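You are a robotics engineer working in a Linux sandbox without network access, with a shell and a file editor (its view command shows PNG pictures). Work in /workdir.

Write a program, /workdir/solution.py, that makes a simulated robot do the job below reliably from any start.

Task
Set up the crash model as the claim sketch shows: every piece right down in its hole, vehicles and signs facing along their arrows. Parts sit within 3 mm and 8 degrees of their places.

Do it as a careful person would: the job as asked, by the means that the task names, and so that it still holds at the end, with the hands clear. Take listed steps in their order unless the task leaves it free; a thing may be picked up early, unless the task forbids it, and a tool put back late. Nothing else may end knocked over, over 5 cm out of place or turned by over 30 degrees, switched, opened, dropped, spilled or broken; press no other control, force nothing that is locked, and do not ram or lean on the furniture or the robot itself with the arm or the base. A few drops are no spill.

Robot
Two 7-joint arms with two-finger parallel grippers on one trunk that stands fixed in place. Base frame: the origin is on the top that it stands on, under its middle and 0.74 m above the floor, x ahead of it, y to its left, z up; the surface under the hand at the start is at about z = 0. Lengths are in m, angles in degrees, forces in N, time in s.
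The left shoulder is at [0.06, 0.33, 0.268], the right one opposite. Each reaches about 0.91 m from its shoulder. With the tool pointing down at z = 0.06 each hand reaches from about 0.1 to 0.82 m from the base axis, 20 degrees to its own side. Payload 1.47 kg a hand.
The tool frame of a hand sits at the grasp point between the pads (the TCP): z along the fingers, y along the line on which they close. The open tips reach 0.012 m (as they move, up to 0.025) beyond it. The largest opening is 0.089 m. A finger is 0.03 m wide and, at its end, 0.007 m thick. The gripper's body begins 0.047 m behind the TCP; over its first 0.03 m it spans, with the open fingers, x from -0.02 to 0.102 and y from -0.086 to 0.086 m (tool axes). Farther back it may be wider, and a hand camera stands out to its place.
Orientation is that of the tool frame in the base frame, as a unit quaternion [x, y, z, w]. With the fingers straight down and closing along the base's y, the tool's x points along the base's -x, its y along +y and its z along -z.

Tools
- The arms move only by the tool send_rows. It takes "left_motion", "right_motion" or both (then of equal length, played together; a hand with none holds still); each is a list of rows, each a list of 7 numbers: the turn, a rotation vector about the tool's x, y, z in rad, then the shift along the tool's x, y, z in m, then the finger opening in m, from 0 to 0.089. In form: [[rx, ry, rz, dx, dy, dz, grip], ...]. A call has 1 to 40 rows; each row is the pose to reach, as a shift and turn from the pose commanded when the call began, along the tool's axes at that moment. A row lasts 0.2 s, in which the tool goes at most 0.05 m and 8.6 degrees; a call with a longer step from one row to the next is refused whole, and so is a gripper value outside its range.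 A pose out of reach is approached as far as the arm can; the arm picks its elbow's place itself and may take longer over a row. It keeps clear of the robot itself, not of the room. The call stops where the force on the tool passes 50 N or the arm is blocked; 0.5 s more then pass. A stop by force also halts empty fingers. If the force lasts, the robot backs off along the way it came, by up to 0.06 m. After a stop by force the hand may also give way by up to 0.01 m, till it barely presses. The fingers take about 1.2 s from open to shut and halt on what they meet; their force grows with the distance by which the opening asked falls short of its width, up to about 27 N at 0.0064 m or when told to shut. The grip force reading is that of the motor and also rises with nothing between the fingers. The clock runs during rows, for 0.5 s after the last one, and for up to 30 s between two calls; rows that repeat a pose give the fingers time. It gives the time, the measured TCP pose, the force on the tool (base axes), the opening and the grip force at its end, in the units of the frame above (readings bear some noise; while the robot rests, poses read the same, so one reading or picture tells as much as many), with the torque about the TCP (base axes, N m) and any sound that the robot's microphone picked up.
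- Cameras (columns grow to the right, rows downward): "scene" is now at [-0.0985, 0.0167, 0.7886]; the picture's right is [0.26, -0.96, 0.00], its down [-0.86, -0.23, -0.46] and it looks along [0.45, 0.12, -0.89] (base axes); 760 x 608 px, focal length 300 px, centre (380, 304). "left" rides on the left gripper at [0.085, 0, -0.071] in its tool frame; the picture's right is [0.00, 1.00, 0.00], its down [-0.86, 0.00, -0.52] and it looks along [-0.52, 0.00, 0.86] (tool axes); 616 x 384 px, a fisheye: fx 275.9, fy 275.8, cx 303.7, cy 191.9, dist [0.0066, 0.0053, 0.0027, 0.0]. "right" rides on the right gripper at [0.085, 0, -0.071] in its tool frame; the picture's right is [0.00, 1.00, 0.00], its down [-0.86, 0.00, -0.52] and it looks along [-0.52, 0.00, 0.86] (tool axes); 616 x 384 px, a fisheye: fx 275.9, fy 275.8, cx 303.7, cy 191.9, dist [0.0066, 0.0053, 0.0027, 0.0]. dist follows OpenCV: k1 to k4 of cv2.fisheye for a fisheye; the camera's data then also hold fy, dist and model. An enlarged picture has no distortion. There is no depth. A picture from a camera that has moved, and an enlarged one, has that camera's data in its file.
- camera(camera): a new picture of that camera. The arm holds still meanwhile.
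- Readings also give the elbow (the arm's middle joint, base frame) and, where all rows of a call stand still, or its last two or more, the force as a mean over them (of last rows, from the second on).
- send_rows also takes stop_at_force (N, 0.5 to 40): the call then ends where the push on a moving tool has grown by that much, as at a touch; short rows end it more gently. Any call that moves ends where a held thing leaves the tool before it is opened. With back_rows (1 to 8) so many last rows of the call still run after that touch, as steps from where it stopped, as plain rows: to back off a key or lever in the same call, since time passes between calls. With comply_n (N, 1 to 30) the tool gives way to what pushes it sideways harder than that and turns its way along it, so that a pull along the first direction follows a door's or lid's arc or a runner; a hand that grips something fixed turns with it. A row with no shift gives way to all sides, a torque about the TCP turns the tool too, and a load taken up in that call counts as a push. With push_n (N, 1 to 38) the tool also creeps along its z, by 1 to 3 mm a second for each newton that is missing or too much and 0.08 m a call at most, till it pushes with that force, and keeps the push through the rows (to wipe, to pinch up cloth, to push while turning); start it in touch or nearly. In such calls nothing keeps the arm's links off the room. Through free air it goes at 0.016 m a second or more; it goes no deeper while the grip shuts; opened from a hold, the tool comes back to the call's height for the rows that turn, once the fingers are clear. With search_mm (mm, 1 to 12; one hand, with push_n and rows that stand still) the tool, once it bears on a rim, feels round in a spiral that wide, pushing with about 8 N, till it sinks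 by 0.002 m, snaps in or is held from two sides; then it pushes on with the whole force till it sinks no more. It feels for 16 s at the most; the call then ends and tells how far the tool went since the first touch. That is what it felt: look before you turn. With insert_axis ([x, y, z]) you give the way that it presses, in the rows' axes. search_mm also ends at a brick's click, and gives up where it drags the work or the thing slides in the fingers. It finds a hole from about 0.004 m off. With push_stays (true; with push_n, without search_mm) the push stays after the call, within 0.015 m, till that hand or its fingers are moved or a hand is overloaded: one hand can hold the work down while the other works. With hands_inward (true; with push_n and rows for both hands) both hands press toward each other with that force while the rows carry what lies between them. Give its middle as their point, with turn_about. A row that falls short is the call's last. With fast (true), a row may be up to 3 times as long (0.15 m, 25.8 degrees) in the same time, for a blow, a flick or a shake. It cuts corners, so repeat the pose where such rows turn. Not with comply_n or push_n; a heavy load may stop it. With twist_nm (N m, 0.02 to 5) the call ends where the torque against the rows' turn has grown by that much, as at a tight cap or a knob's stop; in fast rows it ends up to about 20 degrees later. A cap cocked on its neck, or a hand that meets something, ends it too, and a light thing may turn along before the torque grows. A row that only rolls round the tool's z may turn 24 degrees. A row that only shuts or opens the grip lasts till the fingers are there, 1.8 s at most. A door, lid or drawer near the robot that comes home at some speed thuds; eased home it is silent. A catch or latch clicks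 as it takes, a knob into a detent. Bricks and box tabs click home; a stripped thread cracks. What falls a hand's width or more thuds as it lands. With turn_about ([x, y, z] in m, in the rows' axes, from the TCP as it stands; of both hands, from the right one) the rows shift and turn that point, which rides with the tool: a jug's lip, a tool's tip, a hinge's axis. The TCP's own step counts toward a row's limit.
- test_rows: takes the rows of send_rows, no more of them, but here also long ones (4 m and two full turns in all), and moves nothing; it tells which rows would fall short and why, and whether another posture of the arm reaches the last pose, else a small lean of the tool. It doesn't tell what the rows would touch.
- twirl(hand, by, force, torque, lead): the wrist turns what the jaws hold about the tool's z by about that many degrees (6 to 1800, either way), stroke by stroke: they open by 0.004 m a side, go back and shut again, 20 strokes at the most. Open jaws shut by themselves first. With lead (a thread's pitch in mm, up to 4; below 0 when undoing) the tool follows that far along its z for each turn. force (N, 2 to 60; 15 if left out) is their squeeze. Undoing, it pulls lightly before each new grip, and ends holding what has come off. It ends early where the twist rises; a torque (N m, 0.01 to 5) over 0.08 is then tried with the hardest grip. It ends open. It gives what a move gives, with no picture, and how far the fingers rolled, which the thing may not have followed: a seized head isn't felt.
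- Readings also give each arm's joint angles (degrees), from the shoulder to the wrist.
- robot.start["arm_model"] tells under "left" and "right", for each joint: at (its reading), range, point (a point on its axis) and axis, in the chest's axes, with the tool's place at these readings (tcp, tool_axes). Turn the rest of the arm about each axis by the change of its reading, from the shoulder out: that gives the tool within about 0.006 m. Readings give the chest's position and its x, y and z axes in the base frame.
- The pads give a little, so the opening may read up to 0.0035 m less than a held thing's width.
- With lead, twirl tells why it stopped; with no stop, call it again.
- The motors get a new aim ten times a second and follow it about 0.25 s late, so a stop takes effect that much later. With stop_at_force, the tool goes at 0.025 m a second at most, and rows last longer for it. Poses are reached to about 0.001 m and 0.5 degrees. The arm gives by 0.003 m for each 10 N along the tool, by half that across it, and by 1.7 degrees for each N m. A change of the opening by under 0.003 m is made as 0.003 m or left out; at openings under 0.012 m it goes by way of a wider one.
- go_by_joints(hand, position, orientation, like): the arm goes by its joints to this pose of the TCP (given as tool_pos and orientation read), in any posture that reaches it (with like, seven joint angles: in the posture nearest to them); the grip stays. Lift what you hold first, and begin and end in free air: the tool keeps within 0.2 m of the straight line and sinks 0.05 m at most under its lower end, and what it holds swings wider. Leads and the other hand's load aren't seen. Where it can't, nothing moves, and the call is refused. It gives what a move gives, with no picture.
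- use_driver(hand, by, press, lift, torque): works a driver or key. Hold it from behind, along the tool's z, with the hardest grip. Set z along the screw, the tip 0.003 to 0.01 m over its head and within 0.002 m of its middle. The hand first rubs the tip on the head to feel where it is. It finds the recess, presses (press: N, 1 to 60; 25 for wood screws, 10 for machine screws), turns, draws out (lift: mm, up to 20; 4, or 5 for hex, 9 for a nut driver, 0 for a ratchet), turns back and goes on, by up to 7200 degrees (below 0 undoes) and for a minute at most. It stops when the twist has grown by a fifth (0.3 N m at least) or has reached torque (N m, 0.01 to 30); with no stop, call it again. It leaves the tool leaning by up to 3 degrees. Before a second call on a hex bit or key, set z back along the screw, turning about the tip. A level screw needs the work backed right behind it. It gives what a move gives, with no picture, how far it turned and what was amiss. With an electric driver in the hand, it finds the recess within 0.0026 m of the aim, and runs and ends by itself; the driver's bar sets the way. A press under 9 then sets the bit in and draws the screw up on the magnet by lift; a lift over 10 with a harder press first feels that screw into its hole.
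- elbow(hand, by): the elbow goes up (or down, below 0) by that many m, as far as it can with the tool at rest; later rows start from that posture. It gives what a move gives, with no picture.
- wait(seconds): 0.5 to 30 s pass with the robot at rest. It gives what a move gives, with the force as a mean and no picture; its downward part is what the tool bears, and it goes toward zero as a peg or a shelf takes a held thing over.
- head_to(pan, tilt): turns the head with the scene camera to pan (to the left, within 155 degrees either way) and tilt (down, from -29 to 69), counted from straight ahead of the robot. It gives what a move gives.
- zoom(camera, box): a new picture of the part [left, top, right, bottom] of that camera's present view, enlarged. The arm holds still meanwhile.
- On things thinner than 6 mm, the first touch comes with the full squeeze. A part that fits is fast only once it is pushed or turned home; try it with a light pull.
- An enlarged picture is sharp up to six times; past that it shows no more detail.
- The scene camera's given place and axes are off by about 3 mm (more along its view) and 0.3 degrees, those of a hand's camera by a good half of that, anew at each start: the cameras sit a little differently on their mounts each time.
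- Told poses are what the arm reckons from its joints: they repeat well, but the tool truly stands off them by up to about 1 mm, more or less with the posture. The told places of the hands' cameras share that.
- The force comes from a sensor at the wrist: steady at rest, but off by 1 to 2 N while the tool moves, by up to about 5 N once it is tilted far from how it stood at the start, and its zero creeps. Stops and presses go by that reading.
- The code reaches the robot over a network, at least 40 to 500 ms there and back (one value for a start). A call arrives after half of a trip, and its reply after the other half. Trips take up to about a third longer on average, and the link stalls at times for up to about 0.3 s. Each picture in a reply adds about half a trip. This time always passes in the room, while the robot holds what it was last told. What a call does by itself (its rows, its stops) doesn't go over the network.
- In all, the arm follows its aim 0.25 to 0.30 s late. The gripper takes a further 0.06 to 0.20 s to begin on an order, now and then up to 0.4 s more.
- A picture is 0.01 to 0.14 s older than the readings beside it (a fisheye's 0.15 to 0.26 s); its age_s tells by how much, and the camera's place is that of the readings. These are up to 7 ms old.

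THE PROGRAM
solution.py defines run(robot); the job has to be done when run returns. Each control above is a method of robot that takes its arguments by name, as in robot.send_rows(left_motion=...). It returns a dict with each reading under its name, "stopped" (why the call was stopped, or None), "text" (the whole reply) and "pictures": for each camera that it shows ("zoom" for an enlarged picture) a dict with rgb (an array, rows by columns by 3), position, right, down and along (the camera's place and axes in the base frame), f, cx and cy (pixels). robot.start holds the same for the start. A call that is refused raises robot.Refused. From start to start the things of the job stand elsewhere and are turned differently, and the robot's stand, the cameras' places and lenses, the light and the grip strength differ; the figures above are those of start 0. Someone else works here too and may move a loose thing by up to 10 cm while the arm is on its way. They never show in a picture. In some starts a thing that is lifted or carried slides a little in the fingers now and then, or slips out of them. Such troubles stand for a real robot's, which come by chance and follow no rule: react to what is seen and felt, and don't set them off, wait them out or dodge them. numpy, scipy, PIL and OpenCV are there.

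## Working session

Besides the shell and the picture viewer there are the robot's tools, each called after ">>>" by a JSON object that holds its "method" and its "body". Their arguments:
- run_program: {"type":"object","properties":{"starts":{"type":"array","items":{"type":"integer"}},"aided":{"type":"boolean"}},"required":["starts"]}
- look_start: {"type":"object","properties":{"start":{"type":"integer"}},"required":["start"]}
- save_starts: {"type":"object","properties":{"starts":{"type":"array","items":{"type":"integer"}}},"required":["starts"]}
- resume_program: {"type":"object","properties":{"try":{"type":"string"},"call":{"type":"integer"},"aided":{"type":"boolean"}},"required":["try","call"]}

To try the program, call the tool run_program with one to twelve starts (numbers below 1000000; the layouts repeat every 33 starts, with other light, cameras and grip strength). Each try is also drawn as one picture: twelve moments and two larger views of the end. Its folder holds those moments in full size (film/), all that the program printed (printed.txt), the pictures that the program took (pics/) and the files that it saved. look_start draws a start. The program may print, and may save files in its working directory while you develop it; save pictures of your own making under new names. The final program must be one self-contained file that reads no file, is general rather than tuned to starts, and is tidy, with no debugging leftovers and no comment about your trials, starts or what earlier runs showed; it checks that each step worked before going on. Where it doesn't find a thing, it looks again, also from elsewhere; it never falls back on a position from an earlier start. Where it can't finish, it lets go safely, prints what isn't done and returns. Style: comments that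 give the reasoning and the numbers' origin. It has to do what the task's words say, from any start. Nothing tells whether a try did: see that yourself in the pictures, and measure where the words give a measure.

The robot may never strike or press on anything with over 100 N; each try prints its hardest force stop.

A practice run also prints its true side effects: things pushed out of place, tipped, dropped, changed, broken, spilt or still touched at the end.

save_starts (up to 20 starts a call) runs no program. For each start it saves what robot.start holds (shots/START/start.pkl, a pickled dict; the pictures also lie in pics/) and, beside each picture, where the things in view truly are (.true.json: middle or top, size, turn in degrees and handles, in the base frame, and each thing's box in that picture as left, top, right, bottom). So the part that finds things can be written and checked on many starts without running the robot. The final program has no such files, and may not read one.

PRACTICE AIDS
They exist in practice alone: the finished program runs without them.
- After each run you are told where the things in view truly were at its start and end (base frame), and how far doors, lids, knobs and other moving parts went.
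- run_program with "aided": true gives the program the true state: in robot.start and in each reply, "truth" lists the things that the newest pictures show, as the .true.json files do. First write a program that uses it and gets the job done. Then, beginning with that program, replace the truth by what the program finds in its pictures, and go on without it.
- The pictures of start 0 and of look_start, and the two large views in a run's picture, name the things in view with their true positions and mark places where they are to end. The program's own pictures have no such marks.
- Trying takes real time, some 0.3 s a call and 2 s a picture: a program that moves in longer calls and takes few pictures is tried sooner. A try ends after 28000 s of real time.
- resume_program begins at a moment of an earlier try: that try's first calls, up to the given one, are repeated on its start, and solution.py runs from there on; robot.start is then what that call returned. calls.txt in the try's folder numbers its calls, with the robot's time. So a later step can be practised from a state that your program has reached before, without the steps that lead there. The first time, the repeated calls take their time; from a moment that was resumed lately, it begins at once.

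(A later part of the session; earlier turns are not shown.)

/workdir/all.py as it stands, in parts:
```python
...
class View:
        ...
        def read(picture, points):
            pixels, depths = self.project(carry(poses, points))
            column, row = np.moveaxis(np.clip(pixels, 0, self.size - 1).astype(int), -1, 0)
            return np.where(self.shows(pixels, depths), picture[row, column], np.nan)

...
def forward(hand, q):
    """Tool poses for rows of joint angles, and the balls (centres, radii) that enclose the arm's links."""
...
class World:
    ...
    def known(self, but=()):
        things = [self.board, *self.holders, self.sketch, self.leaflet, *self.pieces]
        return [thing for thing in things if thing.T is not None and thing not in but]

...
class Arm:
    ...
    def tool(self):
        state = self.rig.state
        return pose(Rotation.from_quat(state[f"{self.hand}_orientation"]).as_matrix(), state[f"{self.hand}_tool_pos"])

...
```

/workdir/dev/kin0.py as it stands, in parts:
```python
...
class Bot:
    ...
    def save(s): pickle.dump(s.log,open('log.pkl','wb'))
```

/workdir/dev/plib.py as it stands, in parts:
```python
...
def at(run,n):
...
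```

```bash
cd /workdir; cat src/h_plan.py; cat src/e_body.py
```

```text
# ---------------------------------------------------------------- planning

STANDOFF = 0.07     # from this far back the camera sees a piece whole, past the fingertips
HOVER = 0.085       # a peg carried this high over a slab clears the tallest piece on it (72 mm)
TO_TAKE, TO_LET_GO = 6 * MM, 4 * MM     # how far each pad stands off a piece
STEEPEST = 68 * DEG     # leaning more than this, the gripper's body meets the desk
ELBOW_ROOM = 0.1    # pieces nearer than this to a grip can be in the gripper's way
EASY = 13           # the cost of a move: about 3 from straight above, 10 to stand a piece up, 20 at the arm's limits
DOWN = np.diag([-1.0, 1, -1])
# To stand one of these up, one corner of each pad has to come close to the desk and the other to the board.
SHORT = ("barrel", "hydrant")


class Grip:
    """Ways to hold a piece at one width with one orientation of the tool: tool poses in the piece's frame."""

    def __init__(self, poses, width, costs):
        self.poses, self.width, self.costs = poses, width, costs
        self.axes = poses[0, :3, :3]

    def turned(self, on_piece=np.eye(3), in_tool=np.eye(3)):
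        return Grip(pose(on_piece) @ self.poses @ pose(in_tool), self.width, self.costs)


def pinches(kind, frame, sweep=360, fine=False):
    """The grips that close along a frame's y axis, coming from so many degrees round it, in coarse or fine steps.

    The pads stop at the widest part between them. They hold well if they touch it at points that
    lie opposite each other, far apart, well within the pads and in line with the peg.
    """
    shape, landmark = SHAPES[kind], LANDMARKS[kind][1] * MM
    flat = shape.corners @ frame
    cells = grid(np.arange(-70, 71), (0,), np.arange(-75, 50)) * MM
    cells = cells[((cells >= flat.min(0) - MM) & (cells <= flat.max(0) + MM))[:, ::2].all(1)]
    bulge = np.array([0.1 - shape.cast((cells + side * 0.1 * Y) @ frame.T, -side * frame[:, 1])[0] for side in (1, -1)])
    cells, bulge = cells[np.isfinite(bulge).all(0)], np.float32(bulge[:, np.isfinite(bulge).all(0)])
    step, aside, beyond = 0.5 if fine else 1, 37.5 if kind in VEHICLES else 17.5, 11.5 if fine else 23
    offsets = grid(np.arange(-aside, aside + 0.5, 2.5 * step), np.arange(-5, beyond, 2.5 * step)) * MM
    grips = []
    for angle, height in product(np.arange(0, sweep, 10 * step) * DEG, [landmark] + [landmark / 2] * (kind in SIGNS)):
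        axes = frame @ turn(Y * angle)
        spots = np.float32((cells @ turn(Y * angle))[:, ::2])
        tips = np.float32(axes[2, ::2] * height + offsets)
        deep = tips[:, 1:] - spots[:, 1]
        corner = np.maximum(np.abs(spots[:, 0] - tips[:, :1]) - (PAD_WIDTH / 2 - PAD_CORNER), 0)
        inset = PAD_CORNER - np.hypot(corner, np.maximum(PAD_CORNER - deep, 0))
        stops = np.where(inset > -1.5 * MM, bulge[:, None], -1).max(2)        # a pad may land 1.5 mm off
        touch = (bulge[:, None] > stops[:, :, None] - 0.25 * MM).all(0) & (deep < PAD_LENGTH - 3 * MM)
        touch = touch * np.clip(inset / (3 * MM) - 0.33, 0, 1)
        area = touch.sum(1) + 1e-6
        middle = touch @ spots / area[:, None]
        spread = np.sqrt(np.maximum(touch @ (spots ** 2).sum(1) / area - (middle ** 2).sum(1), 0))
        contact = middle @ axes[:, ::2].T
        # The push turns it in the pads by this lever; side forces are about a tenth of the push.
        lever = norm(contact[:, :2]) + 0.1 * np.abs(contact[:, 2]) + 2 * MM
        cost = 0.6 * lever / (spread + MM) + 12 / area + ((tips[:, 1] - middle[:, 1]) / 0.02 - 0.65) ** 2
        widths = np.round(stops.sum(0) / MM)
        usable = (area > 4) & (deep.max(1) < 0.06) & (widths < 78)        # the palm is 72 mm behind the tips
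        for width in np.unique(widths[usable]):
            which = usable & (widths == width)
            tcp = np.column_stack([tips[:, 0], (stops[0] - stops[1]) / 2, tips[:, 1] - fingertip(width * MM)])
            grips.append(Grip(pose(axes, tcp[which] @ axes.T), width * MM, cost[which]))
    return grips


@lru_cache(None)
def grips_of(kind):
    if is_round(kind):        # across it, or end to end
        return pinches(kind, DOWN, 360, kind in SHORT) + pinches(kind, turn(X * 90 * DEG) @ DOWN, 1, kind in SHORT)
    turns = [0 * Z, 90 * Z, 90 * X] if kind in VEHICLES else [yaw * Z for yaw in range(0, 180, 30)]
    grips = [grip for by in turns for grip in pinches(kind, turn(by * DEG) @ DOWN)]
    if kind in SIGNS:        # the pole of one that lies flat is only 6 mm above the desk
        grips += pinches(kind, DOWN, fine=True)
    return grips + [grip.turned(in_tool=HALF_TURN[:3, :3]) for grip in grips]


def grips_for(piece):
    """A piece's grips. A round one is taken from any side, one of them with the pads level."""
    grips = grips_of(piece.kind)
    if not is_round(piece.kind):
        return grips
    axis = piece.T[:3, 2]
    level = (np.cross(Z, axis) if axis[2] < 0.95 else Y) @ piece.T[:3, :3]
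    yaws = np.arctan2(level[1], level[0]) + np.arange(0, 360, 15) * DEG
    return [grip.turned(on_piece=R) for R in about(Z, yaws) for grip in grips
            if (piece.T[2, :3] @ R @ grip.axes)[2] < 0]


def rough_grips(piece):
    """Any ways to get level pads round a piece. It turns to them as they shut, and then is held somehow.

    That works the better the more of it comes well between them, and the less it has to turn.
    """
    shape, skin = piece.shape, piece.shape.edges[0][:, :3]
    skin = skin[::len(skin) // 600 + 1] - shape.centre
    offsets = grid(np.arange(-40, 41, 4), np.arange(-20, 31, 2.5)) * MM
    grips = []
    for yaw, lean in grid(np.arange(0, 180, 10), np.arange(-60, 61, 10)) * DEG:
        axes = piece.T[:3, :3].T @ turn(Z * yaw) @ turn(Y * lean) @ DOWN
        along, across, ahead = (skin @ axes).T
        deep = offsets[:, 1:] - ahead
        inset = np.minimum(PAD_WIDTH / 2 - np.abs(along - offsets[:, :1]), deep)
        met, held = inset > -2 * MM, (inset > 4 * MM) & (deep < PAD_LENGTH)
        stops, holds = (np.array([np.where(part, side * across, -1).max(1) for side in (1, -1)])
                        for part in (met, held))
        usable = (held.mean(1) > 0.1) & (holds.sum(0) > 0.7 * stops.sum(0))
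        usable &= (deep.max(1) < 0.06) & (stops.sum(0) < 0.075)
        widths = np.ceil(stops.sum(0) / (3 * MM)) * 3 * MM
        for width in np.unique(widths[usable]):
            which = usable & (widths == width)
            tcp = np.column_stack([offsets[:, 0], (stops[0] - stops[1]) / 2, offsets[:, 1] - fingertip(width)])[which]
            costs = width / 0.015 - 2 * np.log(held[which].mean(1))
            grips.append(Grip(pose(axes, shape.centre + tcp @ axes.T), width, costs))
    return grips + [grip.turned(in_tool=HALF_TURN[:3, :3]) for grip in grips]


def lean_cost(axes):
    lean = np.arccos(np.clip(-axes[..., 2, 2], -1, 1))
    return np.where(lean < STEEPEST, (lean / (45 * DEG)) ** 2, np.inf)


def crowding(obstacles, tools, opening, fine=False):
    """A cost for each tool pose that grows as the gripper nears something; endless under 1.2 mm."""
    points, margins = gripper_balls(round(opening / MM), fine)
    room = clearance(obstacles, carry(tools, points), margins, 15 * MM)
    return np.where(room > 1.2 * MM, 6 * MM / np.maximum(room, MM) - 0.4, np.inf)


def passage(obstacles, tool, width, play):
    """Crowding on the ways to and from a grip: open along the fingers, and shut straight up."""
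    return max(crowding(obstacles, backed(tool, np.arange(0, STANDOFF, 0.023)), width + 2 * play, True).max(),
               crowding(obstacles, shifted(tool, np.array([[0], [0.02], [0.045]]) * Z), width, True).max())


class Plan:
    """An arm, its grip on a piece (the tool's pose in the piece's frame) and the place to put it."""

    def __init__(self, arm, piece, grip, width, place, cost, rough=False):
        self.arm, self.piece, self.grip, self.width, self.place, self.cost = arm, piece, grip, width, place, cost
        self.rough = rough


class Planner:
    def __init__(self, rig):
        self.rig, self.world = rig, rig.world

    def home(self, piece, anyhow=False):
        """The best move of a piece to its own place or to a stopover on the way there, or None.

        Three stopovers get any piece upright. More are only made where they lead home, or `anyhow`.
        """
        search, own = Search(self.rig, piece), self.own_places(piece)
        plan, anyhow = search.best(own), anyhow or search.holder
        if plan or not (own or anyhow):
            return plan
        return self.stopover(search, self.resting_places(piece), anyhow or piece.moves < 3)

    def away(self, piece, spots):
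        """A move that gets a piece clear of some spots, or None."""
        choices = [[place for place in places if norm(place.T[:3, 3] - spots).min() > ELBOW_ROOM]
                   for places in self.resting_places(piece)]
        return self.stopover(Search(self.rig, piece), choices)

    def down(self, piece):
        """A move that lays a held piece down, or None."""
        return self.stopover(Search(self.rig, piece), self.flat_places(piece))

    def haul(self, piece):
        """A move out of a tight spot in a rough grip, which only allows setting the piece down as it was; or None."""
        return Search(self.rig, piece, rough=True).best(self.free_spots(piece, piece.T[:3, :3]), good_enough=8)

    def is_hemmed_in(self, piece):
        return not self.world.ground().seated(piece.T) and self.down(piece) is None

    def stopover(self, search, choices, anyhow=True):
        """A move to one of the first places from which the next move gets the piece home.

        Failing that, and if it is to be moved `anyhow`, it goes where it can at least be got into a better posture.
        """
        offers, again = zip(*(tee(search.moves_to(places)) for places in choices))
        plan = self.best_lead(chain(*offers), lambda piece: [self.own_places(piece)])
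        if plan or not anyhow:
            return plan
        plans = next(filter(None, map(list, again)), None)
        return plans and (self.best_lead(plans, lambda piece: self.resting_places(piece)[:-1]) or plans[0])

    def best_lead(self, plans, goals):
        """The first move that makes the next one, to the piece's `goals`, easy, or else least hard; or None."""
        best, least = None, np.inf
        for plan in plans:
            piece, now = plan.piece, plan.piece.T
            piece.T = plan.place.T
            onward = [Search(self.rig, piece, afresh=True).best(places, good_enough=EASY) for places in goals(piece)]
            piece.T = now
            cost = min((move.cost for move in onward if move), default=np.inf)
            if cost < least:
                best, least = plan, cost
            if least <= EASY:
                break
        return best

    def own_places(self, piece):
        """The places of its kind that no loose piece is in the way of."""
        places = [place for place in self.world.free_places(piece.kind)
                  if self.room_at(piece, place.T, loose_only=True) > 3 * MM]
        return [turned for place in places for turned in place.headings(is_round(piece.kind))]

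    def resting_places(self, piece):
        """Groups of places to leave a piece in for a while, the best posture first and its present one last."""
        return [self.spare_holes(piece), *self.flat_places(piece)]

    def spare_holes(self, piece):
        holes = [Place(slab, T) for slab in self.world.slabs() for T in holes_of(slab)]
        holes = [hole for hole in holes if all(norm((hole.T - place.T)[:3, 3]) > 0.03 for place in self.world.places)]
        holes = sorted(holes, key=lambda hole: -self.spot_merit(piece, hole.T[:3, 3]))[:4]
        return [place for hole in holes for place in hole.headings(True) if self.room_at(piece, place.T) > 6 * MM]

    def flat_places(self, piece):
        return [self.free_spots(piece, R) for R in self.better_postures(piece)]

    def better_postures(self, piece):
        """Rotations to rest a piece in, on the way to upright; last, the one that it is in.

        The bus is too long to be held by its ends. From its side it gets to its wheels by way of its flat rear.
        """
        R = piece.T[:3, :3]
        if piece.kind in ("bus", "van") and R[2, 0] < 0.8 and R[2, 2] < 0.7:
            yield turn(Y * -90 * DEG)
        if R[2, 2] < -0.5:        # upside down; a round piece is tipped over the line on which it is held
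            holder = self.rig.holder_of(piece)
            across = holder.held[1, :3] if holder and is_round(piece.kind) else Y
            yield from about(X if piece.kind in VEHICLES else across, np.array([90, -90]) * DEG)
        rests = postures(piece.kind, False)
        yield R if is_round(piece.kind) and abs(R[2, 2]) < 0.5 else rests[np.argmax(rests[:, 2] @ R[2])]

    def room_at(self, piece, T, loose_only=False):
        """How near a piece would come to the others when it is lowered into that pose."""
        others = [other for other in self.world.pieces if other is not piece and not (loose_only and other.place)]
        skin = carry(T, np.vstack([piece.shape.corners, piece.shape.edges[0][::5, :3]]))
        return clearance(self.world.blocks(others), skin + np.array([0, 0.02, 0.04])[:, None, None] * Z).min()

    def spot_merit(self, piece, points):
        """A good spot to put something down for a moment has room round it and is in easy reach."""
        tall = self.world.blocks([self.world.sketch, self.world.leaflet, *self.world.pieces], piece) + TRUNK_BLOCKS
        return clearance(tall, points[..., None, :] + 0.03 * Z, enough=0.15) - 0.1 * norm(points - (0.3, 0, 0))

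    def free_spots(self, piece, R):
        """Places on level ground for a piece in that posture. Its top is not to point away from the robot."""
        ground, shape = self.world.ground(), piece.shape
        points = grid(np.arange(0.12, 0.48, 0.02), self.world.middle + np.arange(-0.52, 0.53, 0.02), (0,))
        around = ground.height(points[:, None] + (shape.radius + 0.02) * about(Z, np.arange(12) * 30 * DEG)[:, 0])
        points = (points + around[:, :1] * Z)[np.ptp(around, axis=1) == 0]
        merit, places = self.spot_merit(piece, points), []
        for _ in range(4):
            point = points[np.argmax(merit)]
            merit[norm(points - point) < 0.09] = -np.inf
            for rotation in about(Z, np.arange(0, 360, 30) * DEG) @ R:
                lowest = (shape.corners @ rotation[2]).min()
                T = pose(rotation, point - rotation @ shape.centre * (1, 1, 0) - Z * lowest)
                if rotation[0, 2] < 0.3 and self.room_at(piece, T) > 0.01:
                    places.append(Place(None, T))
        return places


class Search:
    """Finds the cheapest grip, arm and place for a piece. The dear checks are only made where they could matter."""

    def __init__(self, rig, piece, afresh=False, rough=False):
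        holder = None if afresh else rig.holder_of(piece)
        if holder:
            grips = [Grip(inverse(holder.held)[None], holder.gap, np.zeros(1))]
        else:
            grips = rough_grips(piece) if rough else grips_for(piece)
        self.piece, self.rough = piece, rough
        self.holder, self.arms = holder, [holder] if holder else list(rig.arms.values())
        self.for_links = rig.world.obstacles([piece]) + TRUNK_BLOCKS
        self.obstacles = self.for_links + KEPT_FREE
        axes = np.array([grip.axes for grip in grips])
        first = np.array([grip.costs.min() for grip in grips])
        self.extra = np.zeros(len(grips))
        if not holder:
            self.extra += lean_cost(piece.T[:3, :3] @ axes) + self.sight_cost(axes)
            # A ripple in the costs that shifts with each failure keeps a failed grip from being chosen over and over.
            phase = 5 * (piece.T[:3, :3] @ axes)[:, :, 0].sum(1) + 2 * piece.failures
            self.extra += 0.5 * min(piece.failures, 3) * np.sin(phase) ** 2
        keep = np.isfinite(self.extra)
        self.grips = [grip for grip, kept in zip(grips, keep) if kept]
        self.axes, self.first, self.extra = axes[keep], first[keep], self.extra[keep]
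        self.taking, self.reaching = lru_cache(None)(self.taking), lru_cache(None)(self.reaching)

    def sight_cost(self, axes):
        """The camera has to be well off a slim piece's axis to see its peg, which tells how a round one is turned."""
        if self.piece.kind in VEHICLES:
            return 0
        sight = axes @ unit(Z * 0.04 - CAMERA[:3, 3])
        wanted = (45 if self.piece.kind in SIGNS else 55) * DEG
        return (np.maximum(wanted - np.arccos(-sight[:, 2]), 0) / (15 * DEG)) ** 2

    def taking(self, g):
        grip = self.grips[g]
        if self.holder:
            return grip.costs
        return grip.costs + crowding(self.obstacles, self.piece.T @ grip.poses, grip.width + 2 * TO_TAKE)

    def reaching(self, arm, g, k=None):
        """The cost of an arm's posture at a grip's k-th pose (or at its best one), and of the way there."""
        if self.holder:
            return 0.0
        tool = self.piece.T @ self.grips[g].poses[np.argmin(self.taking(g)) if k is None else k]
        detour = 0.7 * (not arm.other.parked) + 1.5 * (not are_near(arm.aim, backed(tool, STANDOFF)))
        return self.posture_cost(arm, tool, backed(tool, STANDOFF)) + detour

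    def posture_cost(self, arm, *tools):
        cost = 0.0
        for tool in tools:
            cost = max(cost, 0.5 * arm.posture(tool, self.for_links)[1]) if np.isfinite(cost) else cost
        return cost

    def best(self, places, good_enough=0.0):
        best = Plan(None, None, None, None, None, np.inf)
        if not places or not self.grips:
            return None
        known = self.extra + lean_cost(np.array([place.T[:3, :3] for place in places])[:, None] @ self.axes)
        hope = known + self.first
        for p, g in zip(*np.unravel_index(np.argsort(hope, None), hope.shape)):
            if not max(hope[p, g], good_enough) < best.cost:
                break
            grip, place, costs = self.grips[g], places[p], known[p, g] + self.taking(g)
            open_ = np.flatnonzero(costs < best.cost)
            if not len(open_) or min(self.reaching(arm, g) for arm in self.arms) + costs.min() >= best.cost:
                continue
            # A peg that is let go a little early drops the rest of the way.
            puts = shifted(place.T, Z * 3 * MM * (self.piece.kind in SHORT and place.slab is not None)) @ grip.poses
            costs = costs[open_] + crowding(self.obstacles, puts[open_], grip.width + 2 * TO_LET_GO)
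            for k in open_[np.argsort(costs)][:3 * (costs.min() < best.cost)]:
                put = puts[k]
                cost = known[p, g] + grip.costs[k] + passage(self.obstacles, put, grip.width, TO_LET_GO)
                if not self.holder and cost < best.cost:
                    cost += passage(self.obstacles, self.piece.T @ grip.poses[k], grip.width, TO_TAKE)
                for arm in self.arms if cost < best.cost else ():
                    total = cost + self.reaching(arm, g, k)
                    if total < best.cost:
                        total += self.posture_cost(arm, put, shifted(put, Z * HOVER), backed(put, STANDOFF))
                    if total < best.cost:
                        best = Plan(arm, self.piece, grip.poses[k], grip.width, place, total, self.rough)
                if np.isfinite(cost):
                    break
        return best if best.arm else None

    def moves_to(self, places):
        """Up to 20 good moves, each to another of these places."""
        for _ in range(20):
            plan = self.best(places, good_enough=6)
            if plan is None:
                return
            yield plan
            places = [place for place in places if place is not plan.place]


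# ---------------------------------------------------------------- the robot's body

SIDES = {"left": 1, "right": -1}
# Links and joint ranges of the arms, as robot.start["arm_model"] tells them.
UPPER_ARM, FOREARM, HAND = np.array([[0.0525, 0, 0.293], [-0.0775, 0, 0.3425], [-0.076, 0, 0.2468]])
JOINT_LOW = np.radians([-175, -116, -175, -3, -175, -95, -175])
JOINT_HIGH = np.radians([175, 118, 175, 181, 175, 178, 175])
# The hand camera's pose in the tool and the largest opening, from the robot's description.
CAMERA = pose(np.column_stack([Y, unit([-0.856, 0, -0.517]), unit([-0.517, 0, 0.856])]), (0.085, 0, -0.071))
FULLY_OPEN = 0.0889


def shoulder(hand):
    return np.array([0.06, 0.33 * SIDES[hand], 0.268])


def forward(hand, q):
    """Tool poses for rows of joint angles, and the balls (centres, radii) that enclose the arm's links."""
    s, q = -SIDES[hand], np.asarray(q).T
    R2 = about(Z, s * q[0]) @ about(Y, q[1])
    R3 = R2 @ about(Z, s * q[2])
    R4 = R3 @ about(Y, q[3])
    R6 = R4 @ about(Z, s * q[4]) @ about(Y, q[5])
    elbow = shoulder(hand) + R3 @ UPPER_ARM
    wrist = elbow + R4 @ FOREARM
    tool = pose(R6 @ about(Z, s * q[6] + np.pi), wrist + R6 @ HAND)
    balls = [shoulder(hand) + R2 @ Z * d for d in (0.08, 0.14, 0.2)] + [elbow]
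    balls += [elbow + R4 @ (FOREARM[0], 0, d) for d in np.arange(0.04, 0.31, 0.05)] + [wrist]
    balls += [carry(tool, -Z * d) for d in (0.27, 0.235, 0.2, 0.165)]
    return tool, np.stack(balls, -2)


# Radii of these balls: upper arm, elbow, forearm, wrist, and the hand's shank.
LINK_RADII = np.array([0.075] * 3 + [0.085] + [0.055] * 6 + [0.07] + [0.045] * 4)
BEYOND_ELBOW = np.s_[4:]


def arm_postures(hand, T):
    """All joint angles that reach a tool pose, with the last joint in steps of 3 degrees.

    That joint fixes the wrist's place, its distance the elbow's bend, and the wrist's cross axis,
    which stands square to the forearm, the plane of the arm.
    """
    s = -SIDES[hand]
    q7 = np.radians(np.arange(-171, 172, 3))
    R6 = T[:3, :3] @ about(Z, -s * q7 - np.pi)
    span = T[:3, 3] - R6 @ HAND - shoulder(hand)
    bend = (norm(span) ** 2 - UPPER_ARM @ UPPER_ARM - FOREARM @ FOREARM) / (2 * norm(UPPER_ARM) * norm(FOREARM))
    q4 = np.arccos(np.clip(bend, -1, 1)) + np.arctan2(*UPPER_ARM[::2]) - np.arctan2(*FOREARM[::2])
    E = about(Y, q4)
    own, line, cross_axis = unit(UPPER_ARM + E @ FOREARM), unit(span), R6[:, :, 1]
    own_side = np.cross(Y, own)
    along = (cross_axis * line).sum(1)
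    square = cross_axis - along[:, None] * line
    cosine = -(E[:, :, 2] * own).sum(1) * along / ((E[:, :, 2] * own_side).sum(1) * norm(square) + 1e-12)
    possible = (np.abs(bend) < 0.98) & (np.abs(cosine) < 1)
    found = []
    for swing, lean in product((1, -1), repeat=2):
        sine = swing * np.sqrt(np.maximum(1 - cosine ** 2, 0))
        side = cosine[:, None] * unit(square) + sine[:, None] * np.cross(line, unit(square))
        R3 = np.stack([side, np.cross(line, side), line], 2) @ np.stack([own_side, 0 * own + Y, own], 1)
        M = np.swapaxes(R3 @ E, 1, 2) @ R6
        found.append(np.column_stack([
            s * np.arctan2(lean * R3[:, 1, 2], lean * R3[:, 0, 2]), lean * np.arccos(np.clip(R3[:, 2, 2], -1, 1)),
            s * np.arctan2(lean * R3[:, 2, 1], -lean * R3[:, 2, 0]), q4,
            s * np.arctan2(-M[:, 0, 1], M[:, 1, 1]), np.arctan2(-M[:, 2, 0], M[:, 2, 2]), q7])[possible])
    q = np.vstack(found)
    return q[((q > JOINT_LOW + 6 * DEG) & (q < JOINT_HIGH - 6 * DEG)).all(1)]


def fingertip(opening):
    """How far the tips reach beyond the TCP: 12 mm when open and 25 mm at most, as they swing on 55 mm links."""
    return np.sqrt(0.055 ** 2 - (0.035465 - (FULLY_OPEN - opening) / 2) ** 2) - 0.03004


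PAD_WIDTH, PAD_LENGTH, PAD_CORNER = 30 * MM, 39 * MM, 4 * MM


def finger_parts(opening):
    """Pads first, then their links (mm, tool frame), as measured from pictures."""
    y, tip = opening / 2 / MM, fingertip(opening) / MM
    pad = np.vstack([lathe((4, 0), sides=12)[:, :2] + (x, tip - 4) for x in (-11, 11)] + [grid((-15, 15), (tip - 39,))])

    def link(half, *joints):
        discs = np.vstack([lathe((r, 0), sides=8)[:, :2] + (at_y, at_z) for at_y, at_z, r in joints])
        return prism(discs, (-half, half))[:, [1, 0, 2]]

    root, knee, knuckle = (y + 11, tip - 46, 8), (y + 25, tip - 61, 7), (0.73 * y + 47, tip - 80, 7)
    finger = [prism(pad, (y, y + 7)), box((-8, 8), (y + 7, y + 13), (tip - 48, tip - 10)), link(8, root, knee),
              link(7, knee, knuckle), link(14, root, (20, -72, 8)), link(7, knuckle, (35, -85, 8))]
    return [("black", part * (1, side, 1)) for part in finger for side in (1, -1)]


# The gripper's body, a plug, the camera and its bracket.
HAND_PARTS = [("white", np.vstack([box((-22, 22), (-50, 50), (-47,)), box((-33, 33), (-50, 50), (-110,)),
                                   lathe((38, -150))])),
              ("black", box((-55, -30), (-15, 15), (-120, -80))), ("black", box((70, 102), (-22, 22), (-100, -65))),
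              ("black", np.vstack([box((30, 40), (-15, 15), (-130, -115)), box((80, 90), (-15, 15), (-105, -90))]))]


@lru_cache(None)
def gripper_shape(opening_mm, with_camera):
    return Shape(finger_parts(opening_mm * MM) + HAND_PARTS[:4 if with_camera else 1])


@lru_cache(None)
def gripper_balls(opening_mm, fine):
    """Points on the gripper's edges and faces (or just its corners), and the room that each is to have."""
    points, room = [], []
    for k, solid in enumerate(gripper_shape(opening_mm, True).solids):
        pitch, margin = (4 * MM, 0) if k < 4 else (9 * MM, 2 * MM) if k < 12 else (11 * MM, 6 * MM)
        skin = solid.corners
        if fine:
            inner = grid(*(np.linspace(a, b, int((b - a) / pitch) + 2) for a, b in zip(skin.min(0), skin.max(0))))
            depth = (inner @ solid.planes[:, :3].T + solid.planes[:, 3]).max(1)
            skin = np.vstack([skin, solid.edge_points(pitch)[:, :3], inner[(depth < 1e-5) & (depth > -pitch / 2)]])
        skin = skin[np.unique(np.round(skin / (0.6 * pitch if k > 1 else MM)), axis=0, return_index=True)[1]]
        points.append(skin)
        room.append(np.full(len(skin), margin))
    return np.vstack(points), np.concatenate(room)


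def arm_shape(hand, q):
    """The arm's links and its shoulder's housing as white solids, for what they hide in a picture."""
    skins = (forward(hand, q)[1][:, None] + 1.1 * LINK_RADII[:, None, None] * sphere(20)) / MM
    links = [skins[list(link)].reshape(-1, 3) for link in ((0, 2), (2, 3), (3, 4), (4, 9), (10, 11), (11, 14))]
    drum = lathe((65, -115), (65, 115), sides=10) @ frame_along(about(Z, -SIDES[hand] * q[0]) @ Y).T
    housing = np.vstack([shoulder(hand) / MM + drum, skins[:2].mean((0, 1)) + 0.9 * drum])
    return Shape([("white", points) for points in (*links, housing)])


# The arms' pedestals and the head's mast, which leans back to the scene camera.
PEDESTALS = [("white", lathe(*rings) + (60, y, 0)) for y in (330, -330)
             for rings in (((64, 0), (64, 12)), ((47, 0), (47, 170)), ((75, 170), (85, 270), (60, 335)))]
MAST = [("grey", lathe((56, 0), (56, 12))), ("black", box((-35, 65), (-32, 32), (0, 90))),
        ("grey", np.vstack([box((-30, 30), (-25, 25), (60,)), box((-170, -110), (-25, 25), (680,))]))]
TRUNK = Shape(PEDESTALS + MAST)
```

```bash
cd /workdir; cat runs/0[12]*_start*/log.txt 2>/dev/null | grep -a "stopped:" | sed -E 's/^[^a-z]*//; s/[0-9]+(\.[0-9]+)?/N/g' | sort | uniq -c | sort -rn | head -20; cat dev/mock.py | head -150
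```

```text
     96 stopped: send_rows stopped in row N (left hand): the force on the tool changed by as much as was asked; the commanded pose now lies on the row's line, as far along as the tool got
     30 stopped: send_rows stopped in row N (right hand): the force on the tool changed by as much as was asked; the commanded pose now lies on the row's line, as far along as the tool got
     16 stopped: go_by_joints stopped (right hand): the arm was blocked (arm near the robot's body); the commanded pose is now the measured one
     15 stopped: send_rows stopped in row N (left hand): the held thing left the tool; the commanded pose is now the measured one
      8 stopped: send_rows stopped in row N (right hand): the held thing left the tool; the commanded pose is now the measured one
      7 stopped: send_rows stopped in row N (left hand): the force on the tool passed its limit at N N (the readings are from after the stop); the commanded pose is now the measured one
      2 stopped: send_rows stopped in row N (right hand): the force on the tool passed its limit at N N (the readings are from after the stop); the commanded pose is now the measured one
      1 stopped: send_rows stopped in row N (right hand): the arm was blocked (forearm on something outside); the commanded pose is now the measured one
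"""Kinematic stand-in for the robot: mock.py WORLD_RUN [fault rate] [seed]. Logs to v/mock/log.txt"""
import sys,os,glob,pickle,time,shutil
run_name=sys.argv[1]; RATE=float(sys.argv[2]) if len(sys.argv)>2 else 0; SEED=int(sys.argv[3]) if len(sys.argv)>3 else 0
d='/workdir/runs/mock_%s_%d'%(run_name,SEED); shutil.rmtree(d,ignore_errors=True); os.makedirs(d); os.chdir(d)
exec(compile(open('/workdir/solution.py').read(),'/workdir/solution.py','exec'))
rnd=np.random.default_rng(SEED)
W=pickle.load(open('/workdir/runs/%s/world.pkl'%run_name,'rb'))
START=pickle.load(open('/workdir/shots/0/start.pkl','rb'))
TW=World()
for t,(k,T) in zip([TW.board,*TW.holders,TW.sketch,TW.leaflet,*TW.pieces],W['things']): t.T=T
def read_sketch(view,T): return {(k,int(np.argmin(norm(HOLE_POSES[:,:3,3]-T[:3,3]))),int(np.round(yaw_of(T)/(np.pi/2)))%4) for h,T,k in W['places']},True
PAL=np.array(list(COLOURS.values()),float)
def drop(p):
    g=TW.ground()
    for slab in TW.slabs():
        for H in slab.T@holes_of(slab):
            off=inverse(H)@p.T
            if norm(off[:2,3])<2.5*MM and -3*MM<off[2,3]<7*MM and off[2,2]>0.98:
                p.T=H@QUARTER_TURNS[int(np.round(yaw_of(off)/(np.pi/2)))%4]; return
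    Rs=postures(p.kind,False); R=p.T[:3,:3]
    if is_round(p.kind): R=R@turn(Z*np.arctan2(-R[2,1],-R[2,0])) if abs(R[2,2])<0.99 else R
    best=Rs[np.argmax(Rs[:,2]@R[2])]; R=R@Rotation.align_vectors([R[2]],[best[2]])[0].as_matrix()
    c=p.centre; p.T=pose(R,c-R@p.shape.centre); p.T[2,3]+=0.1
    p.T=shifted(p.T,-Z*g.gap_below(p.shape)(p.T)[0])
def scatter(p,r):
    for _ in range(200):
        old=p.T; p.T=shifted(old,np.append(rnd.normal(0,r,2),0)); drop(p)
        if TW.on_desk(carry(p.T,p.shape.corners)).all() and np.ptp(TW.ground().height(carry(p.T,p.shape.corners),-3*MM))==0 and all(norm(o.centre-p.centre)>o.shape.radius+p.shape.radius for o in TW.pieces if o is not p): return
        p.T=old; r*=1.02
for p in TW.pieces: drop(p)
class Mock:
    class Refused(Exception): pass
    def __init__(s):
        s.t=0; s.pan=15; s.q={h:np.radians(START[h+'_joint angles']) for h in SIDES}; s.T={h:forward(h,s.q[h])[0] for h in SIDES}
        s.gap={h:FULLY_OPEN for h in SIDES}; s.load={h:None for h in SIDES}
        s.start=s.reply(); s.start['pictures']=START['pictures']; s.lens=dict(START['pictures'])
    def reply(s,stopped=None):
        r=dict(time_s=s.t,stopped=stopped,text='',pictures={})
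        for h in SIDES: r.update({h+'_tool_pos':s.T[h][:3,3].round(4),h+'_orientation':Rotation.from_matrix(s.T[h][:3,:3]).as_quat().round(3),h+'_joint angles':np.degrees(s.q[h]),h+'_finger_gap':s.gap[h],h+'_contact_force':[0,0,0]})
        inv={v:k for k,v in _NAMES.items()}
        r['truth']=[dict(name=inv[p.kind],centre=p.centre,yaw=yaw_of(p.T)/DEG+90*(p.kind in SIGNS),tilt=np.degrees(np.arccos(np.clip(p.T[2,2],-1,1)))) for p in TW.pieces]
        return r
    def ik(s,h,T,q):
        Q=arm_postures(h,T)
        if not len(Q): return None
        c=((Q-q)**2).sum(1)+0.15*(Q[:,2]**2+0.2*Q[:,4]**2); k=np.argmin(c); return Q[k]
    def poses(s,kw):
        h='left' if 'left_motion' in kw else 'right'; rows=np.array(kw[h+'_motion']); assert 1<=len(rows)<=40 and np.isfinite(rows).all()
        return h,s.T[h]@pose(turn(rows[:,:3]),rows[:,3:6]),rows[:,6]
    def test_rows(s,**kw):
        h,P,_=s.poses(kw); bad=any(s.ik(h,T,s.q[h]) is None for T in P) or rnd.random()<RATE/2
        return dict(stopped=None,text='would fall short' if bad else 'every row is in reach',pictures={})
    def put(s,h,T):
        s.T[h]=T
        if s.load[h]: s.load[h][0].T=T@s.load[h][1]
    def send_rows(s,**kw):
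        h,P,G=s.poses(kw); prev=s.T[h]
        for T in P:
            if norm((T-prev)[:3,3])>0.0501 or angle_between(T,prev)>8.61*DEG: raise s.Refused('step too long')
            prev=T
        s.t+=0.7+0.2*len(P); stopped=None
        if 'push_n' in kw:
            p=s.load[h][0]; slab=TW.slab_under(p.T[:3,3]); H=min(slab.T@holes_of(slab),key=lambda H:norm((H-p.T)[:3,3])); off=(H-p.T)[:3,3]
            s.put(h,shifted(s.T[h],off if norm(off[:2])<1.5*MM else Z*(off[2]+PEG_LENGTH)))
            r=s.reply(); s.T[h]=shifted(s.T[h],-Z*kw['push_n']*GIVE); return r
        for T,g in zip(P,G):
            q=s.ik(h,T,s.q[h])
            if q is None: stopped='blocked'; break
            s.q[h]=q; s.put(h,T)
            if s.load[h] and len(P)>5 and 'stop_at_force' not in kw and rnd.random()<RATE/len(P):
                p=s.load[h][0]
                if rnd.random()<0.5:
                    log('FAULT drop',p.kind); s.load[h]=None; p.T=pose(Rotation.random(random_state=rnd).as_matrix(),p.T[:3,3]); scatter(p,0.03); stopped='left the tool'; s.gap[h]=0; break
                d=rnd.uniform(-1,1,3)*(5*MM,5*MM,10*DEG); log('FAULT slide',p.kind,d[:2]/MM,d[2]/DEG); s.load[h]=(p,pose(turn(Y*d[2]),(d[0],0,d[1]))@s.load[h][1])
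            if s.load[h] and g>s.gap[h]+MM: p=s.load[h][0]; s.load[h]=None; drop(p)
            if not s.load[h]:
                pad=grid(np.arange(-14,15,1.),(0,),fingertip(0.02)/MM-np.arange(1,36,1.))*MM
                for p in TW.pieces:
                    if g<s.gap[h] and norm(p.centre-T[:3,3])<0.08:
                        L=inverse(p.T)@T; e=[s.gap[h]/2-p.shape.cast(carry(L,pad+k*Y*s.gap[h]/2),-k*L[:3,1])[0].min() for k in (1,-1)]
                        if np.isfinite(e).all() and sum(e)>g and sum(e)<s.gap[h]-1e-4: s.load[h]=(p,shifted(inverse(L),-Y*(e[0]-e[1])/2)); g=sum(e); break
                s.gap[h]=g
        if not s.load[h] and len(P)>8 and rnd.random()<RATE/3:
            p=min(TW.pieces,key=lambda p:norm(p.centre-s.T[h][:3,3]))
            if rnd.random()<0.25:
                slab=rnd.choice(TW.slabs()); TW.shift(slab,shifted(slab.T,X*rnd.uniform(-0.04,0.04))); log('FAULT moved',slab.kind)
            elif not TW.ground().seated(p.T): scatter(p,0.04); log('FAULT moved',p.kind)
        return s.reply(stopped)
    def wait(s,seconds): s.t+=seconds; return s.reply()
    def go_by_joints(s,hand,position,orientation,like): s.q[hand]=np.radians(like); s.put(hand,pose(Rotation.from_quat(orientation).as_matrix(),position)); return s.reply()
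    def head_to(s,pan,tilt):
        L=dict(s.lens['scene']); R=turn(Z*(pan-s.pan)*DEG); s.pan=pan
        for k in ('right','down','along'): L[k]=R@L[k]
        s.lens['scene']=L; return s.reply()
    def camera(s,camera): return dict(pictures={camera:s.lens[camera]},stopped=None)
    def zoom(s,camera,box):
        L=s.lens[camera]; C=camera_pose(L) if camera=='scene' else s.T[camera]@CAMERA
        m=(np.array(box[:2])+box[2:])/2; size=(760,608) if camera=='scene' else (616,616); f=L['f']*size[0]/(box[2]-box[0]); o=(m-(L['cx'],L['cy']))/L['f']
        if camera=='scene': c=np.array(size)/2-o*f
        else: C=C@pose(turn(np.array([-o[1],o[0],0]))); c=np.array(size)/2
        pic=dict(rgb=np.zeros((size[1],size[0],3),np.uint8),position=C[:3,3],right=C[:3,0],down=C[:3,1],along=C[:3,2],f=f,cx=c[0],cy=c[1])
        v=View(pic,C,np.ones(3)); v.CELL=1
        depth=np.full(size[::-1],9.,np.float32); rgb=np.zeros((size[1],size[0],3))+COLOURS['desk']
        items=[(TRUNK,pose())]+[(t.shape,t.T) for t in TW.known()]+[(gripper_shape(round(s.gap[h]/MM),h!=camera),s.T[h]) for h in SIDES]
        items+=[(arm_shape(h,s.q[h]),pose()) for h in SIDES if h!=camera]
        for sh,T in items:
            dd,col=v.draw(sh,T); k=dd<depth; depth[k]=dd[k]; rgb[k]=PAL[col[k]]*0.9
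            if any(sh is SHAPES[n] for n in SIGNS):
                ij=np.argwhere(k); P=carry(inverse(T),v.origin+v.rays(ij[:,::-1])*dd[k][:,None])
                ink=(P[:,0]>2.5*MM)&(np.abs(P[:,1])<6*MM)&(np.abs(P[:,2]-0.052)<3*MM)&(np.sin(P[:,1]*2000)>0); rgb[tuple(ij[ink].T)]=200 if sh is SHAPES['stop sign'] else 30
        pic['rgb']=np.clip(cv2.GaussianBlur(rgb,(0,0),0.7)+rnd.normal(0,1.5,rgb.shape),0,255).astype(np.uint8)
        return dict(pictures={'zoom':pic},stopped=None)
t0=time.time(); m=Mock(); run(m)
ok=sum(any(k==p.kind and norm((TW.board.T@T-p.T)[:3,3])<MM and (is_round(k) or angle_between(TW.board.T@T,p.T)<0.1) for h,T,k in W['places']) for p in TW.pieces)
print('truly placed',ok,'robot s',round(m.t),'real s',round(time.time()-t0))
import resource; print('peak MB',resource.getrusage(0).ru_maxrss/1e3)
```

```bash
cd /workdir; grep -a -n -B6 -A10 "stopped: send_rows" runs/029_start178/log.txt | grep -a -B6 -A10 -i "over\|50" | head -90; cat dev/dbg.py; ls dev; cat dev/plib.py
```

```text
388-[214]   posture off [ 16.  -1. -14.  -0.  -2.   0.   2.] links 100 mm
389-[214]   posture off [-57.  -9.  48.  -0.  22.   2. -19.] links 100 mm
--
393-[215]   posture off [-69.  10.  74.  -0. -19.   1.  15.] links 100 mm
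394-[215]   picture 122 right t=513
395-[215]     refit board share 0.98 [ 4.3  -1.15  0.36] [-0.05 -0.63  0.03]
396-[217]   examined pickup as pickup 0.85 [344.7  50.4  33.5] moved 1.3 up -0.11 gap -0.2 plain
397-[217]     rival 0.27
398-[217] MOVE pickup up -0.11 right w74 tip [ 0. -0. 13.] lean 56/-40 cost 14.8 -> OWN t=513
399:[217]   stopped: send_rows stopped in row 12 (right hand): the arm was blocked (forearm on something outside); the commanded pose is now the measured one
400-[217]   missed by 27.3 mm 0.8 deg [-60.  84.  80. 137. -42.  42. -66.]
401-[217]   rise [0. 0. 1.]
402-[217]   rise [0. 0. 1.]
403-[217]   unwound [  39.   -6.  -19.  129.   57.   74. -120.] [  41.   -6.  -21.  129.   57.   74. -120.]
404-[217]   posture off [ 14.   1. -14.   0.   3.   4.  -1.] links 44 mm
405-[217]   bearings right [-1.53 -0.11 -0.51] 0.3 deg
406-[217]   picture 123 right t=539


import pickle as _pickle, time as _time  #dbg
np.set_printoptions(precision=2, suppress=True, linewidth=170)  #dbg
_N = [0]  #dbg
def log(*a):  #dbg
    with open("log.txt", "a") as f: print("[%.0f]" % _time.process_time(), *a, file=f)  #dbg
def keep(rig, view, picture):  #dbg
    _N[0] += 1  #dbg
    w = rig.world  #dbg
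    things = [(t.kind, t.T, t.measured) for t in [w.board, *w.holders, w.sketch, w.leaflet, *w.pieces]]  #dbg
    st = {k: v for k, v in rig.state.items() if k not in ("pictures", "text", "arm_model")}  #dbg
    pic = dict(picture, rgb=cv2.imencode(".png", picture["rgb"])[1])  #dbg
    held = {h: (a.load.kind if a.load else None, a.held) for h, a in rig.arms.items()}  #dbg
    _pickle.dump(dict(pic=pic, camera=view.camera, name=view.name, gain=rig.gains[view.name], things=things, middle=w.middle, state=st, held=held), open("v%03d.pkl" % _N[0], "wb"))  #dbg
    log("  picture", _N[0], view.name, "t=%.0f" % rig.state["time_s"])  #dbg
_NAMES={'model car':'car','model pickup':'pickup','model van':'van','model bus':'bus','impact marker':'marker','model hydrant':'hydrant','model barrel':'barrel','stop sign':'stop sign','speed limit sign':'speed sign','school sign':'school sign','model tree':'tree','model street lamp':'lamp'}  #dbg
def compare(rig, piece):  #dbg
    ts = [t for t in rig.state.get("truth") or [] if _NAMES.get(t["name"]) == piece.kind]  #dbg
    if ts:  #dbg
        t = min(ts, key=lambda t: norm(piece.centre - t["centre"])); m = 90 if is_round(piece.kind) else 360  #dbg
        log("      truth: err", ((piece.centre - t["centre"]) / MM).round(1), "yaw %.0f" % ((yaw_of(piece.T) / DEG + 90 * (piece.kind in SIGNS) - t["yaw"] + m / 2) % m - m / 2), "tilt %.0f/%d" % (np.arccos(min(piece.T[2, 2], 1)) / DEG, t["tilt"]), "z", t["centre"][2])  #dbg
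def describe(p):  #dbg
    lean = lambda T: np.degrees(np.arccos(min(1, -T[2, 2]))) * (-1 if T[2, 0] < 0 else 1)  #dbg
    tip = carry(p.grip, Z * fingertip(p.width)) / MM  #dbg
    return '%s up %.2f %s w%.0f tip %s lean %.0f/%.0f cost %.1f -> %s' % (p.piece.kind, p.piece.T[2, 2], p.arm.hand, p.width / MM, tip.round(0), lean(p.piece.T @ p.grip), lean(p.place.T @ p.grip), p.cost, 'ROUGH' if p.rough else 'OWN' if p.place.kind else 'hole' if p.place.slab else 'flat %s' % p.place.T[2, :3].round(1))  #dbg
build.py
cal.py
cmp.py
dbg.py
e1.py
e2.py
e3.py
e4.py
e5.py
e6.py
e7.py
ed.py
fits.pkl
kin0.py
lg.sh
lib.py
metric.py
mkworlds.py
mock.py
mont.py
pegs.pkl
plib.py
probe_body.py
probe_body2.py
show.py
simplan.py
solution_020.py
solution_023.py
solution_024.py
solution_026.py
solution_027.py
solution_029.py
sum.sh
t1.py
t10.py
t11.py
t12.py
t13.py
t14.py
t15.py
t16.py
t17.py
t18.py
t19.py
t2.py
t20.py
t21.py
t22.py
t23.py
t24.py
t25.py
t26.py
t27.py
t28.py
t29.py
t3.py
t30.py
t31.py
t4.py
t40.py
t41.py
t42.py
t43.py
t44.py
t45.py
t46.py
t47.py
t48.py
t49.py
t5.py
t50.py
t51.py
t52.py
t53.py
t54.py
t55.py
t56.py
t57.py
t58.py
t59.py
t6.py
t60.py
t61.py
t62.py
t63.py
t64.py
t65.py
t66.py
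t67.py
t68.py
t7.py
t70.py
t71.py
t8.py
t9.py
exec(open('/workdir/dev/t16.py').read().split("if __name__")[0])
W=pickle.load(open('runs/012_start1/world.pkl','rb'))
def at(run,n):
    rig,v=restore(run,n); w=rig.world; w.places=[Place(w.board,T,k) for h,T,k in W['places']]
    for p in w.pieces:
        for pl in w.places:
            if p.T is not None and pl.kind==p.kind and norm((p.T-pl.T)[:3,3])<0.003: p.place=pl
    for h,(k,held) in v.d['held'].items():
        if k:
            a=rig.arms[h]; p=min((p for p in w.pieces if p.kind==k),key=lambda p:norm((p.T-a.tool@held)[:3,3])); a.hold(p,held); a.grip=0
    return rig,v
lean=lambda T:np.degrees(np.arccos(-T[2,2]))*(-1 if T[2,0]<0 else 1)
```

```bash
cd /workdir; sed -n 370,403p runs/029_start178/log.txt | cut -c1-200; cat > /tmp/a.py <<'E'
exec(open('/workdir/dev/plib.py').read())
for q in ([-60,84,80,137,-42,42,-66],):
    T,b=forward('right',np.radians(q)); print(T[:3,3]); print(b.round(3))
rig,v=at('029_start178',122)
for t in rig.world.known(rig.world.pieces): print(t.kind,t.T[:3,3].round(3))
print(np.degrees(rig.arms['right'].joints), rig.arms['right'].tool[:3,3])
E
python /tmp/a.py; grep -a -h "posture off" runs/029_start*/log.txt | awk '{print}' | python -c "
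import sys,re,numpy as np
A=[[float(x) for x in re.findall(r'-?\d+\.?',l.split('off')[1])[:7]] for l in sys.stdin]
A=np.abs(np.array(A)); print(len(A), np.percentile(A.max(1),[50,75,90,95,99]), np.percentile(A[:,2],[50,75,90,95,99]))"
```

```text
[213]   posture off [ 22.  -1. -20.   1.  -6.   0.   5.] links 100 mm
[213]   bearings left [-2.05  0.37 -1.83] 0.4 deg
[213]   picture 117 left t=468
[213]   posture off [ 15.  -1. -13.  -0.  -2.   0.   2.] links 100 mm
[213]   posture off [ 24.   0. -26.   0.   3.  -0.  -3.] links 100 mm
[213]   bearings right [-0.45 -1.92  0.27] 0.3 deg
[213]   picture 118 right t=474
[213]   stopped: send_rows stopped in row 6 (right hand): the force on the tool passed its limit at 57 N (the readings are from after the stop); the commanded pose is now the measured one
[213]   missed by 385.5 mm 58.6 deg [-72. -20. -12. 106.  -7.  98.   8.]
[213]   stopped: send_rows stopped in row 3 (right hand): the force on the tool passed its limit at 56 N (the readings are from after the stop); the commanded pose is now the measured one
[213]   missed by 376.7 mm 61.1 deg [-71. -20. -12. 106.  -9. 100.   6.]
[213]   missed by 9.8 mm 1.4 deg [-113.  -90.  -20.  154.  -25.  109.   27.]
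[213]   posture off [ 29.  -9.  -7.  -2. -12.  10.  23.] links 91 mm
[213]   picture 119 right t=489
[214]   posture off [-25.  -0.  22.   0.   3.   0.  -3.] links 100 mm
[214]   posture off [-35.  -6.  21.  -1.  16.   7. -25.] links 96 mm
[214]   bearings right [0.3 1.4 0.5] 0.2 deg
[214]   picture 120 left t=499
[214]   posture off [ 16.  -1. -14.  -0.  -2.   0.   2.] links 100 mm
[214]   posture off [-57.  -9.  48.  -0.  22.   2. -19.] links 100 mm
[214]   bearings left [ 0.8 -0.7  0.7] 0.2 deg
[214]   picture 121 right t=509
[215]   found pickup right 0.70 [346.  50.  34.] up -0.07
[215]   posture off [-69.  10.  74.  -0. -19.   1.  15.] links 100 mm
[215]   picture 122 right t=513
[215]     refit board share 0.98 [ 4.3  -1.15  0.36] [-0.05 -0.63  0.03]
[217]   examined pickup as pickup 0.85 [344.7  50.4  33.5] moved 1.3 up -0.11 gap -0.2 plain
[217]     rival 0.27
[217] MOVE pickup up -0.11 right w74 tip [ 0. -0. 13.] lean 56/-40 cost 14.8 -> OWN t=513
[217]   stopped: send_rows stopped in row 12 (right hand): the arm was blocked (forearm on something outside); the commanded pose is now the measured one
[217]   missed by 27.3 mm 0.8 deg [-60.  84.  80. 137. -42.  42. -66.]
[217]   rise [0. 0. 1.]
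[217]   rise [0. 0. 1.]
[217]   unwound [  39.   -6.  -19.  129.   57.   74. -120.] [  41.   -6.  -21.  129.   57.   74. -120.]
[ 0.37  -0.019  0.107]
[[ 0.1   -0.399  0.276]
 [ 0.13  -0.451  0.283]
 [ 0.159 -0.502  0.289]
 [ 0.251 -0.557  0.29 ]
 [ 0.335 -0.538  0.278]
 [ 0.346 -0.49   0.268]
 [ 0.357 -0.442  0.258]
 [ 0.369 -0.394  0.248]
 [ 0.38  -0.347  0.239]
 [ 0.391 -0.299  0.229]
 [ 0.403 -0.249  0.219]
 [ 0.467 -0.221  0.256]
 [ 0.454 -0.195  0.237]
 [ 0.442 -0.168  0.218]
 [ 0.429 -0.142  0.198]]
board [0.346 0.119 0.019]
holder [ 0.348 -0.179  0.018]
holder [0.307 0.463 0.018]
sketch [ 0.539 -0.1    0.   ]
leaflet [0.522 0.367 0.   ]
[-18.1  16.5  67.5 117.6 -13.7  57.3  86.4] [0.393 0.023 0.173]
524 [ 24.    40.25  61.4   75.85 139.31] [ 21.    36.    48.7   67.   135.77]
```

```bash
cd /workdir; ls runs/030*/ runs/030*/pics | head -40; ls runs/029_start178 | grep -v "^v" ; ls runs/029_start178/film
```

```text
runs/030_start17/:
calls.txt
film
film.png
pics
printed.txt
solution.py

runs/030_start17/pics:
000_left.json
000_left.png
000_right.json
000_right.png
000_scene.json
000_scene.png
002_scene.json
002_scene.png
004_scene.json
004_scene.png
006_scene.json
006_scene.png
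008_scene.json
008_scene.png
010_scene.json
010_scene.png
012_scene.json
012_scene.png

runs/030_start5/:
calls.txt
film
film.png
pics
printed.txt
solution.py

runs/030_start5/pics:
000_left.json
000_left.png
000_right.json
calls.txt
film
film.png
log.txt
pics
printed.txt
solution.py
00_0s.png
01_43s.png
02_99s.png
03_139s.png
04_229s.png
05_318s.png
06_440s.png
07_617s.png
08_845s.png
09_988s.png
10_1161s.png
11_1303s.png
```

```bash
cd /workdir; cat runs/030_start17/solution.py; python -c "
from PIL import Image
ims=[Image.open('runs/030_start17/pics/%03d_scene.png'%k) for k in (2,4,6,8)]
W=Image.new('RGB',(1520,1216))
for i,im in enumerate(ims): W.paste(im,(760*(i%2),608*(i//2)))
W.save('v/room.png')"; cat runs/030_start17/pics/002_scene.json | tr -d ' \n'
```

```text
def run(robot):
    for pan in (-50, -90, -130, 60, 100, 140):
        robot.head_to(pan=pan, tilt=35)
        robot.camera(camera="scene")
{"position":[-0.1035,-0.0674,0.8258],"right":[-0.7666,-0.6421,0.0],"down":[-0.3686,0.44,-0.8189],"along":[0.5258,-0.6278,-0.574],"f":290.7,"cx":380.0,"cy":304.0,"age_s":0.073}
```

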